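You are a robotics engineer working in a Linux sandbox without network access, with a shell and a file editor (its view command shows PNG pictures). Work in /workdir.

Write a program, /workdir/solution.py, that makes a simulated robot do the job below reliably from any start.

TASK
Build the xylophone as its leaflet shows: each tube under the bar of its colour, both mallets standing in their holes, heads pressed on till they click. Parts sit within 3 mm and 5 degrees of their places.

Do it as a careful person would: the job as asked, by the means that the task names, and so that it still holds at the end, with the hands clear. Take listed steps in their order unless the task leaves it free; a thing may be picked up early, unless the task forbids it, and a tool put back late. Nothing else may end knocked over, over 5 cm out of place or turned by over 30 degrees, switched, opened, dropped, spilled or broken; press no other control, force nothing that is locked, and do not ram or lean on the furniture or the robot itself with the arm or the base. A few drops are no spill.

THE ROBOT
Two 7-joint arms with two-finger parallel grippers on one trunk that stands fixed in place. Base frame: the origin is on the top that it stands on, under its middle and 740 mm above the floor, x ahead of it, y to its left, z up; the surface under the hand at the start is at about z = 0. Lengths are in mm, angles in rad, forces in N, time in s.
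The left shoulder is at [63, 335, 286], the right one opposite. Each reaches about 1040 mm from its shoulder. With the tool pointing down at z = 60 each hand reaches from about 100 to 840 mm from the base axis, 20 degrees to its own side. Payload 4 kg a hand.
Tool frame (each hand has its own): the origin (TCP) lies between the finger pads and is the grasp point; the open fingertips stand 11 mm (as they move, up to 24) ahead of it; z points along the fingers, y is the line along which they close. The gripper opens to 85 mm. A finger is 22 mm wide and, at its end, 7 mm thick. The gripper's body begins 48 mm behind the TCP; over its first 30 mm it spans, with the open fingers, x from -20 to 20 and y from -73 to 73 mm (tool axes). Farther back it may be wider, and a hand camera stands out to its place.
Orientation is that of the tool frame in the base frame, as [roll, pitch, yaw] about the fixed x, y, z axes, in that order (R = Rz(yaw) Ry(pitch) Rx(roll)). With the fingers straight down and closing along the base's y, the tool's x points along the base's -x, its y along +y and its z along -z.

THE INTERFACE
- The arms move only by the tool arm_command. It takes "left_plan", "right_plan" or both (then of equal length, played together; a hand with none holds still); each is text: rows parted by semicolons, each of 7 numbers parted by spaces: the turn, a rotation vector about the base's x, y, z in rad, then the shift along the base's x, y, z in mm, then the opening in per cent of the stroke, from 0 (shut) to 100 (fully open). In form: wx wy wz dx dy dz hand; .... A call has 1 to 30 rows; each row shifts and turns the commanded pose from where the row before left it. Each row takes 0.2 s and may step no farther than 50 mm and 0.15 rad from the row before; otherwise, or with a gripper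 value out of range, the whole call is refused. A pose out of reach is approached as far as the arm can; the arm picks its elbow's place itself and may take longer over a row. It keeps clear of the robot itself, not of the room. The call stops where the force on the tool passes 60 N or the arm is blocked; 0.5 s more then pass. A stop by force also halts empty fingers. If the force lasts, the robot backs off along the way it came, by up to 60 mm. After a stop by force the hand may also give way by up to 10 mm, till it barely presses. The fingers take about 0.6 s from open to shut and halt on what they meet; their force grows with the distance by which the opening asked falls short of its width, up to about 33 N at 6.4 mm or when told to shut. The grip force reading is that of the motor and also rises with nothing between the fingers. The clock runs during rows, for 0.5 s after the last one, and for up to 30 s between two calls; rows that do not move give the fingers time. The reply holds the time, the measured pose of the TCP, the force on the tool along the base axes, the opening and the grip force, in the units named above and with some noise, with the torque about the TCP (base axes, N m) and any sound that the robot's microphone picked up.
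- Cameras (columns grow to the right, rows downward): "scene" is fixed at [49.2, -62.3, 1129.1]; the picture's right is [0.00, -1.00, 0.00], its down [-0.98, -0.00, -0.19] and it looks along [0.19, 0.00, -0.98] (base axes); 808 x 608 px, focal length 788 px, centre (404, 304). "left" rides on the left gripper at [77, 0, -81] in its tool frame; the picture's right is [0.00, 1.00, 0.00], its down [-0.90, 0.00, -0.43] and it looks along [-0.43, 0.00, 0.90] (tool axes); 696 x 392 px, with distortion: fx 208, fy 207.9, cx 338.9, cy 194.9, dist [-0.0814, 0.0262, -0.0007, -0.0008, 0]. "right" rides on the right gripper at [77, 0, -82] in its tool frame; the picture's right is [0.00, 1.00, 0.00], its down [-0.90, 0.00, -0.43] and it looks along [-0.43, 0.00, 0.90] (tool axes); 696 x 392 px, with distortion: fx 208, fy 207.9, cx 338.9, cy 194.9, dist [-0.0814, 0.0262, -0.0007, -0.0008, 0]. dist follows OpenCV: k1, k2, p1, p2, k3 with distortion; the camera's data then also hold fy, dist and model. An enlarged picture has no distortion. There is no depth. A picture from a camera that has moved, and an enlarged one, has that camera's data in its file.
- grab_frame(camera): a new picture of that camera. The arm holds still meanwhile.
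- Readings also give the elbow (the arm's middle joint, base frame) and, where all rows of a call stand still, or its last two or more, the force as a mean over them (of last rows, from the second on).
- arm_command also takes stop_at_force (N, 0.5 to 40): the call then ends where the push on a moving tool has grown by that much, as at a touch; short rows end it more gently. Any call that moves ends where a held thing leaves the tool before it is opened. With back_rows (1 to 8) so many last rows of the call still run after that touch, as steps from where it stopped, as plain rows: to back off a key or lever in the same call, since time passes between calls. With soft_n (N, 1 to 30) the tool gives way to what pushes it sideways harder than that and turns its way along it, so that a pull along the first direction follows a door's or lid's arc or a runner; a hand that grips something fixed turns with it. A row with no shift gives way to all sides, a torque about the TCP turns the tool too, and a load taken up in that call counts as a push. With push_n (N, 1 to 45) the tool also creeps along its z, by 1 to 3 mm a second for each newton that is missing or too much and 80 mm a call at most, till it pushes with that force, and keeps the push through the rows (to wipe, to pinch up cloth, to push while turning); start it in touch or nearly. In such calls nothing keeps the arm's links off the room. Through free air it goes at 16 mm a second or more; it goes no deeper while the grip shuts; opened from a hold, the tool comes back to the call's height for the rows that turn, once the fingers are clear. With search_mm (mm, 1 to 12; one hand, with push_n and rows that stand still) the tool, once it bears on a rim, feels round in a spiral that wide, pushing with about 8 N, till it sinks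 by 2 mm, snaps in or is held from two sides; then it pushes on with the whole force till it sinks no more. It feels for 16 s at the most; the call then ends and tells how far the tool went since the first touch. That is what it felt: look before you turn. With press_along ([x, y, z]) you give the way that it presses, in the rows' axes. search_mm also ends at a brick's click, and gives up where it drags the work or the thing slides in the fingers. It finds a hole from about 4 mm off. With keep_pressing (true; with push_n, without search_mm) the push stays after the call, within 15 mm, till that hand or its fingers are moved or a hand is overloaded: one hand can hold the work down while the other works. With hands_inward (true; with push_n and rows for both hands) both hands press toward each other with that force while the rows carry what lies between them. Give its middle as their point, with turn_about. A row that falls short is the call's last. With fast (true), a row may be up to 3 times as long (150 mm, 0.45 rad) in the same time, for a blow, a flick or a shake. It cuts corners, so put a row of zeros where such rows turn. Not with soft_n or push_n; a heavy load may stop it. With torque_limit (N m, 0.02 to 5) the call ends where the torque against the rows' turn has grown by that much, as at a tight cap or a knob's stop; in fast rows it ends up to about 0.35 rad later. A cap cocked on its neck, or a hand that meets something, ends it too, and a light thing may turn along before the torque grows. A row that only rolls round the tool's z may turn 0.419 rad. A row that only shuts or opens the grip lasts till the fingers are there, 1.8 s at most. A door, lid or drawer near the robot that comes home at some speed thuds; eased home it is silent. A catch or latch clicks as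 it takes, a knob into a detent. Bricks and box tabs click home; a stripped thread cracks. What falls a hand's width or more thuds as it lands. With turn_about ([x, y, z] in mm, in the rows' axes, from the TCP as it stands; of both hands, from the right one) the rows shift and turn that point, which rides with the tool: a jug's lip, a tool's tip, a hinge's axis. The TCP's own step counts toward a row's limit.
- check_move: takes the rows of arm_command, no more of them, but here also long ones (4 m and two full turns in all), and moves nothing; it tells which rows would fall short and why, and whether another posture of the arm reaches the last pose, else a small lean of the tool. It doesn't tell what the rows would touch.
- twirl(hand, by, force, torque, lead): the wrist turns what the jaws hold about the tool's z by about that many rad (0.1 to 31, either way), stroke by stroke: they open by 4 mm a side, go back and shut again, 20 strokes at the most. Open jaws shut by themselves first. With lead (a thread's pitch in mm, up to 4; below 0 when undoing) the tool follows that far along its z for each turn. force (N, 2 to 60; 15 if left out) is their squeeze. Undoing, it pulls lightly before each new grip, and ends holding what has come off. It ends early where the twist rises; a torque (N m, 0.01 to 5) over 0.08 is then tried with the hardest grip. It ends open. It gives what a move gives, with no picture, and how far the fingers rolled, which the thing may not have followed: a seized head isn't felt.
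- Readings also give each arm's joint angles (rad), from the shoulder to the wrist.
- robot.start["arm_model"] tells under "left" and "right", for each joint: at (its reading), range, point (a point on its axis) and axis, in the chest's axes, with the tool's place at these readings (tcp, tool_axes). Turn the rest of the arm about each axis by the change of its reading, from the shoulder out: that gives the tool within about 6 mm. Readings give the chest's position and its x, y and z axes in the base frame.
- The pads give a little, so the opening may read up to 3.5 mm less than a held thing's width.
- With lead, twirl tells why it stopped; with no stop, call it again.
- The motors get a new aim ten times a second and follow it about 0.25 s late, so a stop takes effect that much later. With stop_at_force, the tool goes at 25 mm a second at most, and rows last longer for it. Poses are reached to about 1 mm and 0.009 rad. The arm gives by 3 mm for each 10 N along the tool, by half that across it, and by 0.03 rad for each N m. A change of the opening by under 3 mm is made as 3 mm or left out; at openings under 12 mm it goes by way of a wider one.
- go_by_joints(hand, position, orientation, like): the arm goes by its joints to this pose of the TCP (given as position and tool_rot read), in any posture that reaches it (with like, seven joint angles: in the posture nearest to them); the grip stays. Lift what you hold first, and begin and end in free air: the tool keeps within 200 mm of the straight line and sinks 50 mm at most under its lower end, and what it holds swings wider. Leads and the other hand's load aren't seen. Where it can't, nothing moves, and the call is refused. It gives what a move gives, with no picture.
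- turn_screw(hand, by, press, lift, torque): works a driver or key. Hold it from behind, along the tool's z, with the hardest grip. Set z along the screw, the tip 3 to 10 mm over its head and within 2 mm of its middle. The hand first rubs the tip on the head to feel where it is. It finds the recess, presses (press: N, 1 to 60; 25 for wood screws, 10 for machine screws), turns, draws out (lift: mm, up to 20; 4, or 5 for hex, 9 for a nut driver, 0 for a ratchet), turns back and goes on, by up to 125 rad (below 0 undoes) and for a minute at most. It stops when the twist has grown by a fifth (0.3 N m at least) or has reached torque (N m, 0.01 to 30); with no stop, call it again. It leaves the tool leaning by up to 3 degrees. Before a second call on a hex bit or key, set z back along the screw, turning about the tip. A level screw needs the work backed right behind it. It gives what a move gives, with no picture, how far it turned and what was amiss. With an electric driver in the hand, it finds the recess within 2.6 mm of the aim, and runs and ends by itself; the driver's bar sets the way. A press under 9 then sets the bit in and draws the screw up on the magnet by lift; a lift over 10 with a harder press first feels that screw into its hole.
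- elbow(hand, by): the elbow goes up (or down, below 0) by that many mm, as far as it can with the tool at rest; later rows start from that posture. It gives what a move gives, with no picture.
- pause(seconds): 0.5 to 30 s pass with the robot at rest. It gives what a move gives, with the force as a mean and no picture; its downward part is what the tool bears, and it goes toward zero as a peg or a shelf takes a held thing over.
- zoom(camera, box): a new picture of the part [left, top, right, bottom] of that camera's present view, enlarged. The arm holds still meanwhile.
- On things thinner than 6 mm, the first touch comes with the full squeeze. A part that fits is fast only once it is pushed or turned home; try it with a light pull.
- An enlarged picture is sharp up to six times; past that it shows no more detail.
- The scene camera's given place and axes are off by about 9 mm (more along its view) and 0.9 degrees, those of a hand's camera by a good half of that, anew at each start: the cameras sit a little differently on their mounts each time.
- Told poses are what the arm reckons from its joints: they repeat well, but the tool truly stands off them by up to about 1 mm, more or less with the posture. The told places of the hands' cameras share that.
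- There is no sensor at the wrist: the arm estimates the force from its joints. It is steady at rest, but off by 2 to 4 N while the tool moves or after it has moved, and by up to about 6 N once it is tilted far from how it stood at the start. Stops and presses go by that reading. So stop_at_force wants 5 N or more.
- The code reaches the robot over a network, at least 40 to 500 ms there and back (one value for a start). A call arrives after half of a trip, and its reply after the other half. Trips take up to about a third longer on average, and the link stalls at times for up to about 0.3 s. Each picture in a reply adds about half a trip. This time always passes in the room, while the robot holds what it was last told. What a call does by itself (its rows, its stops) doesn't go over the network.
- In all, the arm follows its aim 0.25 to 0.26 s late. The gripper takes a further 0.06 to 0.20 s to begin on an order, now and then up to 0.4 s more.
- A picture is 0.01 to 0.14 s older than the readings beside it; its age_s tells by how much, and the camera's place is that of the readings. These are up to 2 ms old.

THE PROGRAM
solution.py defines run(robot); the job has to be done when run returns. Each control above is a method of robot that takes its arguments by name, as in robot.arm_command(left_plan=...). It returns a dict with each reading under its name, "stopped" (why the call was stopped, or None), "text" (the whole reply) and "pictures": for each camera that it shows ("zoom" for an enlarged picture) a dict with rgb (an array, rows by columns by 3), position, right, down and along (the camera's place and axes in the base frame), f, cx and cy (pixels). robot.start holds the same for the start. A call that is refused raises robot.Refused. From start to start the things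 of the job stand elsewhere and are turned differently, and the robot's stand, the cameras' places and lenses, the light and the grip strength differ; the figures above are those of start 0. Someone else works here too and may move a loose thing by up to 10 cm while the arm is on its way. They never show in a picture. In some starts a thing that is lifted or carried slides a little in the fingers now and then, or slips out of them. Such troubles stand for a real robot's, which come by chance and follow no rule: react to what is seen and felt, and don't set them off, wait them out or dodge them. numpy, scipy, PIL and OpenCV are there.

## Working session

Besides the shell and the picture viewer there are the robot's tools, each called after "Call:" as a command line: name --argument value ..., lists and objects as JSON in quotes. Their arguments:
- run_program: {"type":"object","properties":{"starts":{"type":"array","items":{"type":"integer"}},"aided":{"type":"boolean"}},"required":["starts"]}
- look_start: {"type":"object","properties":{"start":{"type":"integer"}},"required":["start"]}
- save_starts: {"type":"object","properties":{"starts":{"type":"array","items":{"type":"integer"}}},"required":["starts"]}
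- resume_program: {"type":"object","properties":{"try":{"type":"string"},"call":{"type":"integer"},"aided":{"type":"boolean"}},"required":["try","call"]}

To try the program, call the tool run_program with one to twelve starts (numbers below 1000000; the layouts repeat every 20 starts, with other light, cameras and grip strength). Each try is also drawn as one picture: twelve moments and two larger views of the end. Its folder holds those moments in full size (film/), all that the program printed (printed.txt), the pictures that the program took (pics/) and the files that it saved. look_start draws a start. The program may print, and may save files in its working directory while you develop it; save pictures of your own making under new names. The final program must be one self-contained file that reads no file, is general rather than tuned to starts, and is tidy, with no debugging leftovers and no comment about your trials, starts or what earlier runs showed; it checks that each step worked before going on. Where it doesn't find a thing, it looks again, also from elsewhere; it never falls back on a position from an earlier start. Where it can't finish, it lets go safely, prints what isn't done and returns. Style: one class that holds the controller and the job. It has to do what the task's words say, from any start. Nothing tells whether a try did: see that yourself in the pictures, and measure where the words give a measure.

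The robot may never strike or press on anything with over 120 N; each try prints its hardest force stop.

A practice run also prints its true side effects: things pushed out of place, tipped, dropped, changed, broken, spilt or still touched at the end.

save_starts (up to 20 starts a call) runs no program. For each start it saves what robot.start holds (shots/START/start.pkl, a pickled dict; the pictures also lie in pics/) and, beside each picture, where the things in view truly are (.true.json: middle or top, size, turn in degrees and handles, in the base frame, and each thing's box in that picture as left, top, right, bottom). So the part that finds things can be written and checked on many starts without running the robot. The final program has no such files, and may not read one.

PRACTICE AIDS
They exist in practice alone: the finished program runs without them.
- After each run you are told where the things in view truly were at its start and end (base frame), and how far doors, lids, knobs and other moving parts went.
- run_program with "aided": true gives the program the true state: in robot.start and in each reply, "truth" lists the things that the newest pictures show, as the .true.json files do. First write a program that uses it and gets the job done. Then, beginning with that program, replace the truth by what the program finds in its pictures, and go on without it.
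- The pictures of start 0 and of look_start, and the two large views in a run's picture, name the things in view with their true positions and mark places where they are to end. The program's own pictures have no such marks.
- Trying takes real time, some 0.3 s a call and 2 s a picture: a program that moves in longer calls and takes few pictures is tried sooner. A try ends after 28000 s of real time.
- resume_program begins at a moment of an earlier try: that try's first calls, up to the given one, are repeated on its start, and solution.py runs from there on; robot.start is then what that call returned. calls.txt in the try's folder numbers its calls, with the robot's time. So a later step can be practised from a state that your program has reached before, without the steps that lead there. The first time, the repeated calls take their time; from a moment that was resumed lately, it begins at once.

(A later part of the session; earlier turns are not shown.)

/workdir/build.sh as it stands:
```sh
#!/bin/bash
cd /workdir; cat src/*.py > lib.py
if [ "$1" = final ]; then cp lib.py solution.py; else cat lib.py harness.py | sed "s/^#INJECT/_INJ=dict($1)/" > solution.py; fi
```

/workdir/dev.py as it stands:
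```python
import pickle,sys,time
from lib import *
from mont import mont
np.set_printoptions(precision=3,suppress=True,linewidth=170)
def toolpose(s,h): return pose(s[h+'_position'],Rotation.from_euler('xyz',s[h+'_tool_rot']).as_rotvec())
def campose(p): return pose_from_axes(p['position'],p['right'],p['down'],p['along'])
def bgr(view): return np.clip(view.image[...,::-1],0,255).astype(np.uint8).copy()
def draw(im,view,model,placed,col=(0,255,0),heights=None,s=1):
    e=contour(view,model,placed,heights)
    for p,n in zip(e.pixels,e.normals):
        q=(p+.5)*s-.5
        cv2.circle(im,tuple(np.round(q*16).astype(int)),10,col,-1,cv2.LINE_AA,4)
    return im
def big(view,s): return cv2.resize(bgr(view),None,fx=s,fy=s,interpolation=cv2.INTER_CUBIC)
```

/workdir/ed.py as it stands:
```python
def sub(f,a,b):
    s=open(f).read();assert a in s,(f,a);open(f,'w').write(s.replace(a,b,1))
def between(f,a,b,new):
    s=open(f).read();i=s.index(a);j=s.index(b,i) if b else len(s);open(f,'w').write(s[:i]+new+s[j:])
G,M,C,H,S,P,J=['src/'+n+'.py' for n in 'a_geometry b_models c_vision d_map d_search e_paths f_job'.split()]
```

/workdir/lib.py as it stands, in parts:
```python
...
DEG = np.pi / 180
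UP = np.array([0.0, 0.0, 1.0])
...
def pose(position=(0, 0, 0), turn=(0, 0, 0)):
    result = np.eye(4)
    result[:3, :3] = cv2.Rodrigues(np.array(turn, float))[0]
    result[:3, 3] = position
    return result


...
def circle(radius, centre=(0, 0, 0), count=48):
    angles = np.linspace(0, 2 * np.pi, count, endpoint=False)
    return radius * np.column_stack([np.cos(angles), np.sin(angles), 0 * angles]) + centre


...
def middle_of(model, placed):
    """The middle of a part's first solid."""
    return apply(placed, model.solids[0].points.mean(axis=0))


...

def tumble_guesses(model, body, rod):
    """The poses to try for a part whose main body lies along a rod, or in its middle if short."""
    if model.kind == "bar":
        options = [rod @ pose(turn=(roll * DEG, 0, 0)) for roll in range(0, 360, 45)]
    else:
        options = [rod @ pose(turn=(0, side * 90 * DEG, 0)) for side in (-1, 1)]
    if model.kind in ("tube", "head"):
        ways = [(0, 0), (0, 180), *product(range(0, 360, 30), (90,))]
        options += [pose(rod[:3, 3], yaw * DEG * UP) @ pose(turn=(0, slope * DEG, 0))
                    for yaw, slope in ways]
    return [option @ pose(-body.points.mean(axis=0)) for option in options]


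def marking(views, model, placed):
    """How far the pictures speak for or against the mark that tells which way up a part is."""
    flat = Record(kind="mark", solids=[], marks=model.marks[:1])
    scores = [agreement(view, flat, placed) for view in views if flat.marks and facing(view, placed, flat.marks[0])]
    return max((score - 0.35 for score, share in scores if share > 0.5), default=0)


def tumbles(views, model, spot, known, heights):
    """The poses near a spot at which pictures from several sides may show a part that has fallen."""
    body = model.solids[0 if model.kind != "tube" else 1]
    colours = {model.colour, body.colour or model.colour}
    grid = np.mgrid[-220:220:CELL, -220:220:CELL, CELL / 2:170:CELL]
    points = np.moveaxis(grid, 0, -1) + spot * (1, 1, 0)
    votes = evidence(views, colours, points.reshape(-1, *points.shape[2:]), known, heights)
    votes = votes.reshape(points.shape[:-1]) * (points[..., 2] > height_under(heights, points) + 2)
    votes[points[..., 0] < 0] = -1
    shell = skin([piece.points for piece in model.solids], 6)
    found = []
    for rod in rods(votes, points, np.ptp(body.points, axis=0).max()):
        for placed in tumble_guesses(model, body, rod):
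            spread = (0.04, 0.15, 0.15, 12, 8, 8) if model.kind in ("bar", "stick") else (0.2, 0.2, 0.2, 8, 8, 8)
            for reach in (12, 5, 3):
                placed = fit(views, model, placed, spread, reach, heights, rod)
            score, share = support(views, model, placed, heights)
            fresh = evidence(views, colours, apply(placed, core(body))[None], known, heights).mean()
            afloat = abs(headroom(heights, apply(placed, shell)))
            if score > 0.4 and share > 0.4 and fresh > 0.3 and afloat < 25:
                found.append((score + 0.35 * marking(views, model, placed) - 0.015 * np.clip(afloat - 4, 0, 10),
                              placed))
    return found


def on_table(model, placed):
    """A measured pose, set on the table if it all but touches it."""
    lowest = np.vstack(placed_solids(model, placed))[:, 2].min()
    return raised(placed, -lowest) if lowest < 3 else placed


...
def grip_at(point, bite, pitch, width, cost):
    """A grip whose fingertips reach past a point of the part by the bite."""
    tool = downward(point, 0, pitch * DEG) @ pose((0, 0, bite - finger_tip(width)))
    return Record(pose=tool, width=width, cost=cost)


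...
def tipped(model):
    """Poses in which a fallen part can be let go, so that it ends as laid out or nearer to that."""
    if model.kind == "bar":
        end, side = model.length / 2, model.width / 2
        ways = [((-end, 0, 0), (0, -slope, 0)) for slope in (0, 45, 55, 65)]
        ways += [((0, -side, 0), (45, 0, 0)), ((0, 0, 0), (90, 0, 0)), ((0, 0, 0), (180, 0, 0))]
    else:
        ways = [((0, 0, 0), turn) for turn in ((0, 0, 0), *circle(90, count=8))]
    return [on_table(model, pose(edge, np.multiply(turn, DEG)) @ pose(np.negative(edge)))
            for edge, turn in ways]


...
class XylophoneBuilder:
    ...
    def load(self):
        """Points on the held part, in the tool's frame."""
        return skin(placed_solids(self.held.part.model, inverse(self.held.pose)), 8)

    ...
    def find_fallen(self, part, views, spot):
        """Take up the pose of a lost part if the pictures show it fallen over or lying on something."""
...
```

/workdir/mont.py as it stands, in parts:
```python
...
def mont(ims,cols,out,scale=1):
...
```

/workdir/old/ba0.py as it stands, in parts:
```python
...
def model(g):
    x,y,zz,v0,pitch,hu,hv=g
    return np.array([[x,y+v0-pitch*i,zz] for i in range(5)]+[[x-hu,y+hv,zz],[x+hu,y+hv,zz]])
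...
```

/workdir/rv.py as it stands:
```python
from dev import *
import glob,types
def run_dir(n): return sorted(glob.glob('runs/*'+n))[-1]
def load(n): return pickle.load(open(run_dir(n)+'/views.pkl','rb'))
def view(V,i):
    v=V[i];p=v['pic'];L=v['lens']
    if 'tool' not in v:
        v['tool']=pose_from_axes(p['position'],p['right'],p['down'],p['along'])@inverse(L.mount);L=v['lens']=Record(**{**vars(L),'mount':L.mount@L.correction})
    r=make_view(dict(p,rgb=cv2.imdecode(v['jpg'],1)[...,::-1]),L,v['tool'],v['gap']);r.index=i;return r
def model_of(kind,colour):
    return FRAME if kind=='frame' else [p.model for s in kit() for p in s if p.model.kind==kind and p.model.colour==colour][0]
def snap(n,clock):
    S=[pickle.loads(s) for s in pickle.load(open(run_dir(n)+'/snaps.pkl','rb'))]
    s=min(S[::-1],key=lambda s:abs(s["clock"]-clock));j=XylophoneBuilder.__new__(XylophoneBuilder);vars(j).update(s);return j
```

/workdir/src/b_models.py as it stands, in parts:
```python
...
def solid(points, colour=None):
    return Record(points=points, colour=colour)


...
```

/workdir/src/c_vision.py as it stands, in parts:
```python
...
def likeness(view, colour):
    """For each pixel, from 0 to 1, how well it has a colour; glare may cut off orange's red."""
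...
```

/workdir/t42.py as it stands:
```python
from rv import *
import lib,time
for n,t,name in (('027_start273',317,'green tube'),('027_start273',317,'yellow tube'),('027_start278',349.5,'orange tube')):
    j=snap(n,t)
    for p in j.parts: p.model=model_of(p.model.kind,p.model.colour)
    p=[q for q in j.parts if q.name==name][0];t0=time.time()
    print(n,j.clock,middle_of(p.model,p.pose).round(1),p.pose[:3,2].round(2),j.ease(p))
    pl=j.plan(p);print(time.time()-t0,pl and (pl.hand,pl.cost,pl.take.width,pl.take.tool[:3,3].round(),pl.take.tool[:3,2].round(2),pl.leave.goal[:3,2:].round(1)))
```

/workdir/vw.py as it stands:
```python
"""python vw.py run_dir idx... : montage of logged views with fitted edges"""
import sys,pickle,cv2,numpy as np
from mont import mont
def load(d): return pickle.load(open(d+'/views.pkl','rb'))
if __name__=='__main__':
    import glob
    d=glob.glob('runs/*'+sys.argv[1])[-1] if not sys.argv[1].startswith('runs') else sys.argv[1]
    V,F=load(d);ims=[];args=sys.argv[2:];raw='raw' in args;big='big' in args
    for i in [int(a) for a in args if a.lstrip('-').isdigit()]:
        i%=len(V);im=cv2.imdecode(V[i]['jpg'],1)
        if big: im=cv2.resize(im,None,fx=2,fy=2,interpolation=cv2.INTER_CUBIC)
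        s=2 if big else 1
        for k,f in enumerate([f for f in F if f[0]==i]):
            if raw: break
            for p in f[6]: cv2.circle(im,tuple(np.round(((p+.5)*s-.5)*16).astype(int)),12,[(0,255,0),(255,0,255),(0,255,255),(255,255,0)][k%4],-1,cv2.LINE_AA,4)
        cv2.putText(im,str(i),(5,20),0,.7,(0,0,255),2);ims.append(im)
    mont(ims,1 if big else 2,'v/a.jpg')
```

```bash
cd /workdir && cat > p6.py <<'EOF'
from ed import *
sub(P,'''        ways = [((0, 0, 0), turn) for turn in ((0, 0, 0), *circle(90, count=8))]
    return [on_table(model, pose(edge, np.multiply(turn, DEG)) @ pose(np.negative(edge)))
''','''        ways = [(model.height / 2 * UP, turn) for turn in ((0, 0, 0), *circle(90, count=8))]
    return [on_table(model, pose(edge, np.multiply(turn, DEG)) @ pose(np.negative(edge)), np.inf)
''')
sub(S,'''def on_table(model, placed):
    """A measured pose, set on the table if it all but touches it."""''','''def on_table(model, placed, gap=3):
    """A part's pose, set on the table if it comes as near to it as the gap."""''')
sub(S,'if lowest < 3 else','if lowest < gap else')
sub('rv.py','''def snap(n,clock):''','''def snap(n,clock,first=False):''')
sub('rv.py','''min(S[::-1],''','''min(S if first else S[::-1],''')
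sub('rv.py','''vars(j).update(s);return j''','''vars(j).update(s)
    M={}
    for p in j.parts: p.model=M.setdefault(id(p.model),model_of(p.model.kind,p.model.colour))
    return j''')
EOF
python p6.py && ./build.sh && sed -i 's/j=snap(n,t)/j=snap(n,t,True)/; /for p in j.parts: p.model/d' t42.py && python t42.py
```

```text
027_start273 317.3 [ 222.1 -179.9   15. ] [-0.88 -0.47  0.06] 3.1621098024936765
2.855621576309204 ('right', np.float64(9.996800214609822), 30.0, array([ 222., -174.,   34.]), array([ 0.08, -0.28, -0.96]), array([[  -1. ,  472.6],
       [   0. , -239.8],
       [   0. ,   14.7]]))
027_start273 317.3 [ 111.4 -167.9   15. ] [-0.88 -0.47  0.05] inf
1.1278595924377441 None
027_start278 349.5 [ 338.  -301.3   62.1] [-0.17 -0.18 -0.97] inf
0.13618803024291992 None
```

```bash
cd /workdir && cat > p6.py <<'EOF'
from ed import *
between(P,'        found += [grip_at((model.height - 8)','    return sorted(found','''        found.append(grip_at((model.height - 8) * UP, 4, -55, model.width, 2))
        found += [grip_at(middle_of(model, pose()), 3, side * pitch, model.width, 3)
                  for side in (-1, 1) for pitch in (70, 90, 115, 135)]
''')
EOF
python p6.py && ./build.sh && python t42.py; cat > t43.py <<'EOF'
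from rv import *
import lib
np.set_printoptions(precision=2,suppress=True,linewidth=200)
n=sys.argv[1];V,F=load(n);j=snap(n,float(sys.argv[2]));p=j.arg[0];p.pose=None;vs=[view(V,int(i)) for i in sys.argv[3:]]
def show(m,p): return '%s axis %s tilt %.0f'%(middle_of(m,p).round(0),p[:3,2].round(2),np.degrees(np.arccos(p[2,2].clip(-1,1))))
_t=lib.tumbles
def tumbles(views,model,*a):
    r=_t(views,model,*a)
    for s,q in sorted(r,key=lambda x:-x[0])[:6]: print('%.2f'%s,show(model,q),'mark %.2f'%marking(views,model,q))
    return r
lib.tumbles=tumbles
t=time.time();j.find_fallen(p,vs,p.last_seen);print(time.time()-t,p.pose is not None and show(p.model,p.pose))
EOF
python t43.py 027_start278 221 35 36 37 38 39 40; python t43.py 027_start274 701.4 127 128 129 130 131 132; python vw.py 027_start278 35 36 37 38 39 40 raw
```

```text
027_start273 317.3 [ 222.1 -179.9   15. ] [-0.88 -0.47  0.06] 3.1612837653180392
4.418763160705566 ('right', np.float64(10.016371893876752), 30.0, array([ 220., -174.,   35.]), array([ 0.08, -0.28, -0.96]), array([[  -1. ,  472.6],
       [   0. , -239.8],
       [   0. ,   14.7]]))
027_start273 317.3 [ 111.4 -167.9   15. ] [-0.88 -0.47  0.05] 3.0069018291629326
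8.594263076782227 ('right', np.float64(9.007229354936158), 30.0, array([ 125., -161.,   29.]), array([-0.66, -0.34, -0.67]), array([[  -1. ,  277.6],
       [   0. , -359.8],
       [   0. ,   14.7]]))
027_start278 349.5 [ 338.  -301.3   62.1] [-0.17 -0.18 -0.97] inf
0.6296241283416748 None
19.419606924057007 False
0.84 [ 211. -670.   10.] axis [0.03 0.11 0.99] tilt 7 mark 0.00
0.84 [ 211. -669.   10.] axis [0.01 0.06 1.  ] tilt 4 mark 0.00
0.83 [ 211. -669.   10.] axis [0.02 0.05 1.  ] tilt 3 mark 0.00
0.83 [ 211. -669.   10.] axis [0.01 0.08 1.  ] tilt 4 mark 0.00
0.83 [ 211. -668.   10.] axis [ 0.06 -0.12  0.99] tilt 8 mark 0.00
0.82 [ 211. -670.   10.] axis [0.01 0.1  1.  ] tilt 6 mark 0.00
17.601974487304688 [ 211. -670.   12.] axis [0.03 0.11 0.99] tilt 7
```

View /workdir/v/a.jpg

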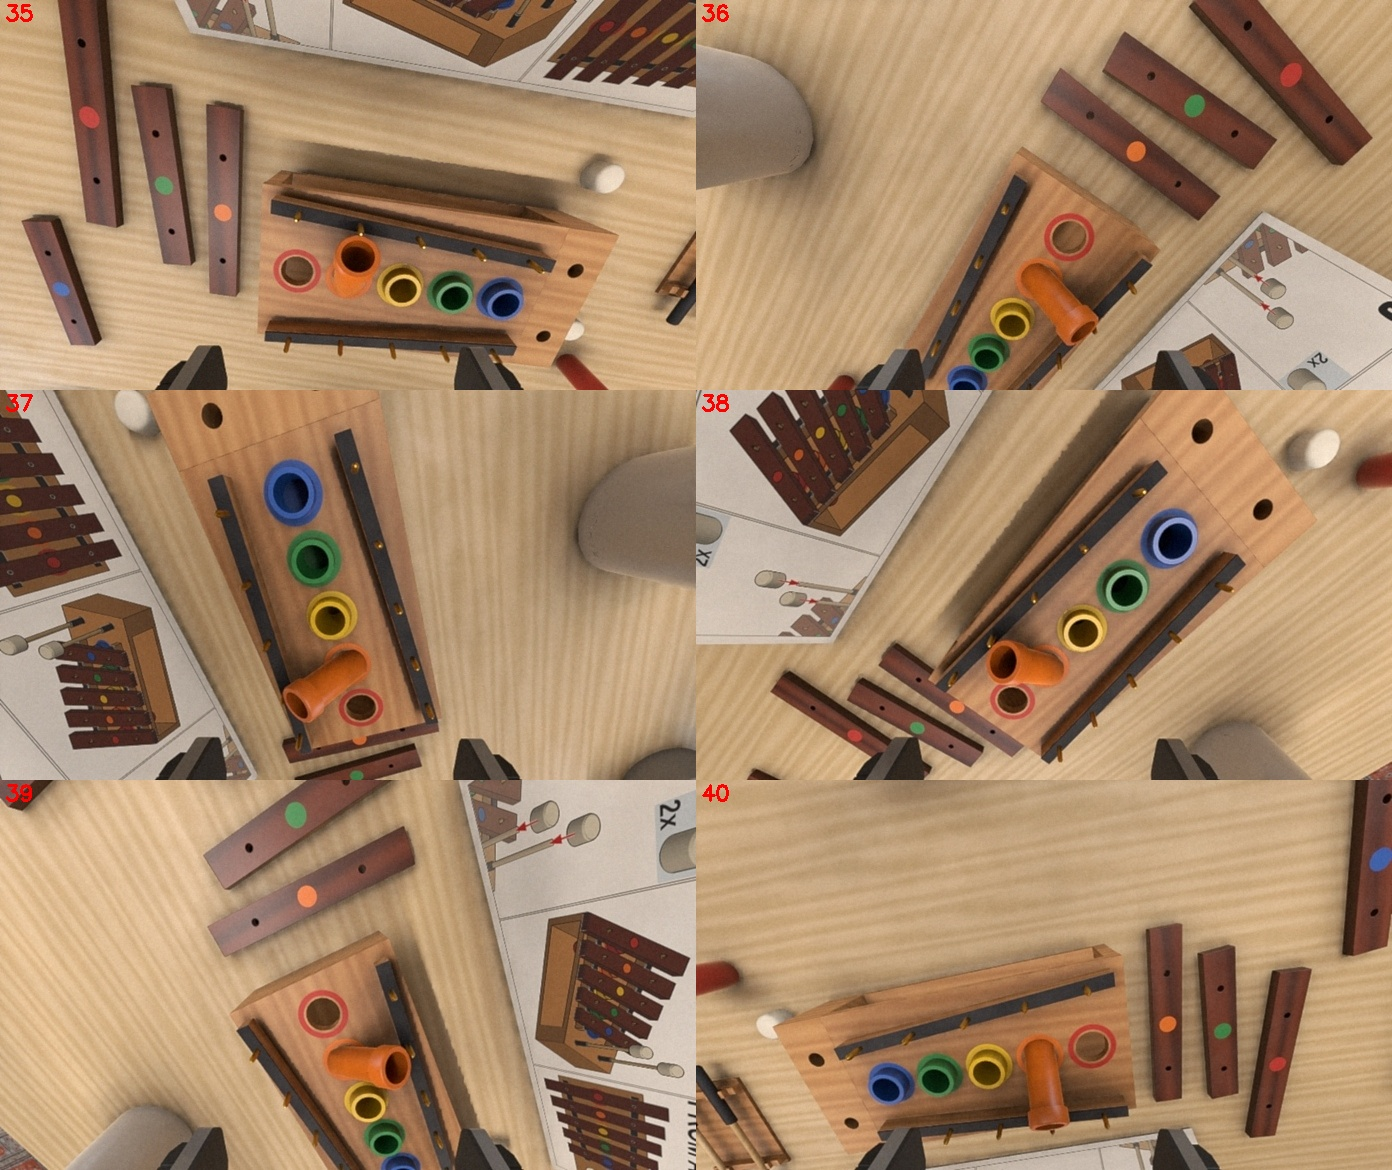

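```bash
cd /workdir && python t39.py 027_start278 221 35 36 37 38 39 40 | cut -c1-600 | head -20; cat > t44.py <<'EOF'
from rv import *
V,F=load(sys.argv[1]);ims=[]
for i in sys.argv[3:]:
    v=view(V,int(i));ims.append(cv2.cvtColor((likeness(v,sys.argv[2])*255).clip(0,255).astype(np.uint8),cv2.COLOR_GRAY2BGR))
mont(ims,2,'v/a.jpg')
EOF
python t44.py 027_start278 orange 35 36 37 38
```

```text
cloud 507 591 [(array([ 338., -295.,   88.]), array([-1., -0.,  0.])), (array([ 339., -295.,   93.]), array([ 0.95, -0.  ,  0.32])), (array([ 341., -295.,   90.]), array([ 0.95, -0.27,  0.14])), (array([ 340., -290.,   97.]), array([-0.83, -0.  , -0.55])), (array([ 341., -297.,   91.]), array([-0.98, -0.14, -0.14])), (array([ 342., -293.,   95.]), array([ 0.91, -0.18,  0.37])), (array([ 341., -293.,   94.]), array([0.88, 0.15, 0.44]))]
[ 374. -298.   88.] yaw -261 pitch 89 tilt 89 [0.36 0.9 ]
[ 332. -298.   52.] yaw 90 pitch 9 tilt 170 [0.44 0.56]
[ 341. -299.   52.] yaw 89 pitch -1 tilt 176 [0.43 0.55]
[ 342. -298.   51.] yaw -269 pitch -1 tilt 177 [0.45 0.55]
[ 331. -299.   52.] yaw -270 pitch 10 tilt 169 [0.46 0.56]
[ 336. -296.   53.] yaw 88 pitch 5 tilt 175 [0.43 0.55]
[ 332. -298.   52.] yaw 89 pitch 8 tilt 171 [0.43 0.56]
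[ 333. -298.   52.] yaw -270 pitch 8 tilt 171 [0.46 0.56]
False
```

View /workdir/v/a.jpg

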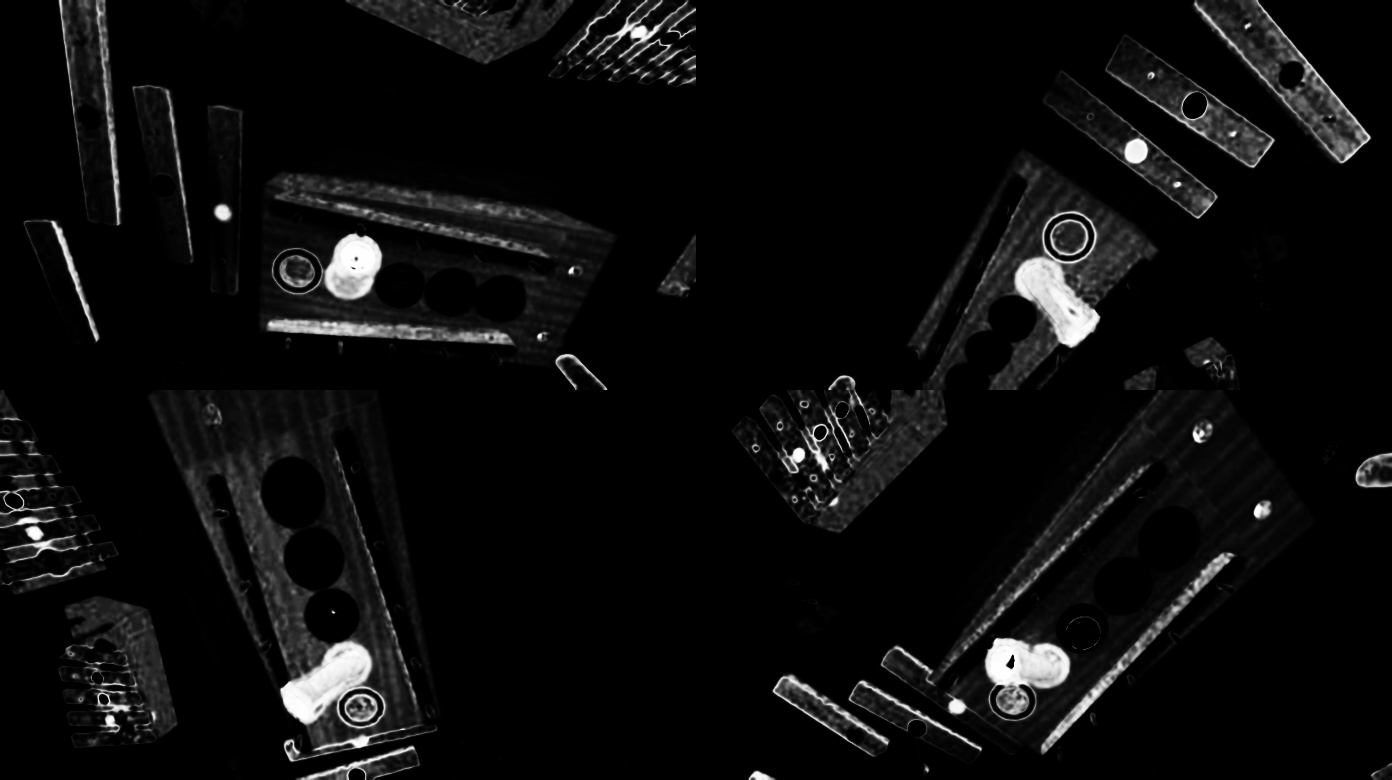

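```bash
cd /workdir && cat > p6.py <<'EOF'
from ed import *
between(S,'def tumble_guesses','def marking','''def tumble_guesses(model, body, rod):
    """The poses to try for a part whose main body lies along a rod, or in its middle if short."""
    if model.kind == "bar":
        options = [rod @ pose(turn=(roll * DEG, 0, 0)) for roll in range(0, 360, 45)]
    elif model.kind == "stick":
        options = [rod @ pose(turn=(0, side * 90 * DEG, 0)) for side in (-1, 1)]
    else:
        turns = np.vstack([(0, 0, 0), (180, 0, 0), circle(45, count=6), circle(90, count=12)])
        options = [pose(rod[:3, 3], turn * DEG) for turn in turns]
    return [option @ pose(-body.points.mean(axis=0)) for option in options]


''')
sub(S,'''    colours = {model.colour, body.colour or model.colour}
''','''    colours = {model.colour, body.colour or model.colour}
    if not body.colour:
        solids = [solid(piece.points, model.colour) for piece in model.solids]
        model = Record(**{**vars(model), "solids": solids})
''')
EOF
python p6.py && ./build.sh && (python t43.py 027_start278 221 35 36 37 38 39 40 > o1.txt &  python t43.py 027_start274 701.4 127 128 129 130 131 132; python t43.py 027_start273 153.7 23 24 25 26 27 28; wait; cat o1.txt)
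```

```text
0.85 [ 210. -668.    9.] axis [ 0.08 -0.11  0.99] tilt 8 mark 0.00
0.84 [ 210. -668.    9.] axis [ 0.08 -0.11  0.99] tilt 8 mark 0.00
0.84 [ 210. -668.    9.] axis [ 0.08 -0.1   0.99] tilt 8 mark 0.00
0.84 [ 211. -670.   10.] axis [0.01 0.1  0.99] tilt 6 mark 0.00
0.84 [ 210. -668.   10.] axis [ 0.06 -0.11  0.99] tilt 7 mark 0.00
0.84 [ 210. -668.   10.] axis [ 0.06 -0.1   0.99] tilt 7 mark 0.00
23.98312783241272 [ 210. -668.   13.] axis [ 0.08 -0.11  0.99] tilt 8
0.99 [ 222. -180.   17.] axis [-0.88 -0.47  0.1 ] tilt 85 mark 0.00
0.99 [ 222. -180.   17.] axis [-0.88 -0.46  0.11] tilt 84 mark 0.00
0.99 [ 222. -180.   17.] axis [-0.88 -0.46  0.12] tilt 83 mark 0.00
0.99 [ 222. -180.   17.] axis [-0.88 -0.47  0.09] tilt 85 mark 0.00
0.99 [ 222. -180.   16.] axis [-0.88 -0.47  0.09] tilt 85 mark 0.00
0.99 [ 222. -180.   17.] axis [-0.88 -0.46  0.11] tilt 84 mark 0.00
24.563517808914185 [ 222. -180.   16.] axis [-0.88 -0.47  0.1 ] tilt 85
0.89 [ 361. -297.  115.] axis [ 0.69 -0.04  0.72] tilt 44 mark 0.65
0.89 [ 361. -297.  115.] axis [ 0.69 -0.04  0.72] tilt 44 mark 0.65
0.88 [ 361. -297.  115.] axis [ 0.69 -0.04  0.72] tilt 44 mark 0.64
0.88 [ 361. -297.  115.] axis [ 0.69 -0.04  0.72] tilt 44 mark 0.64
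0.88 [ 361. -297.  115.] axis [ 0.69 -0.04  0.72] tilt 44 mark 0.65
0.88 [ 361. -297.  115.] axis [ 0.69 -0.04  0.72] tilt 44 mark 0.64
29.731230974197388 [ 361. -297.  115.] axis [ 0.69 -0.04  0.72] tilt 44
```

```bash
cd /workdir && ./build.sh "tube=(1,.12),head=(1,.7),stick=(1,.25)"
```

```text
(no output)
```

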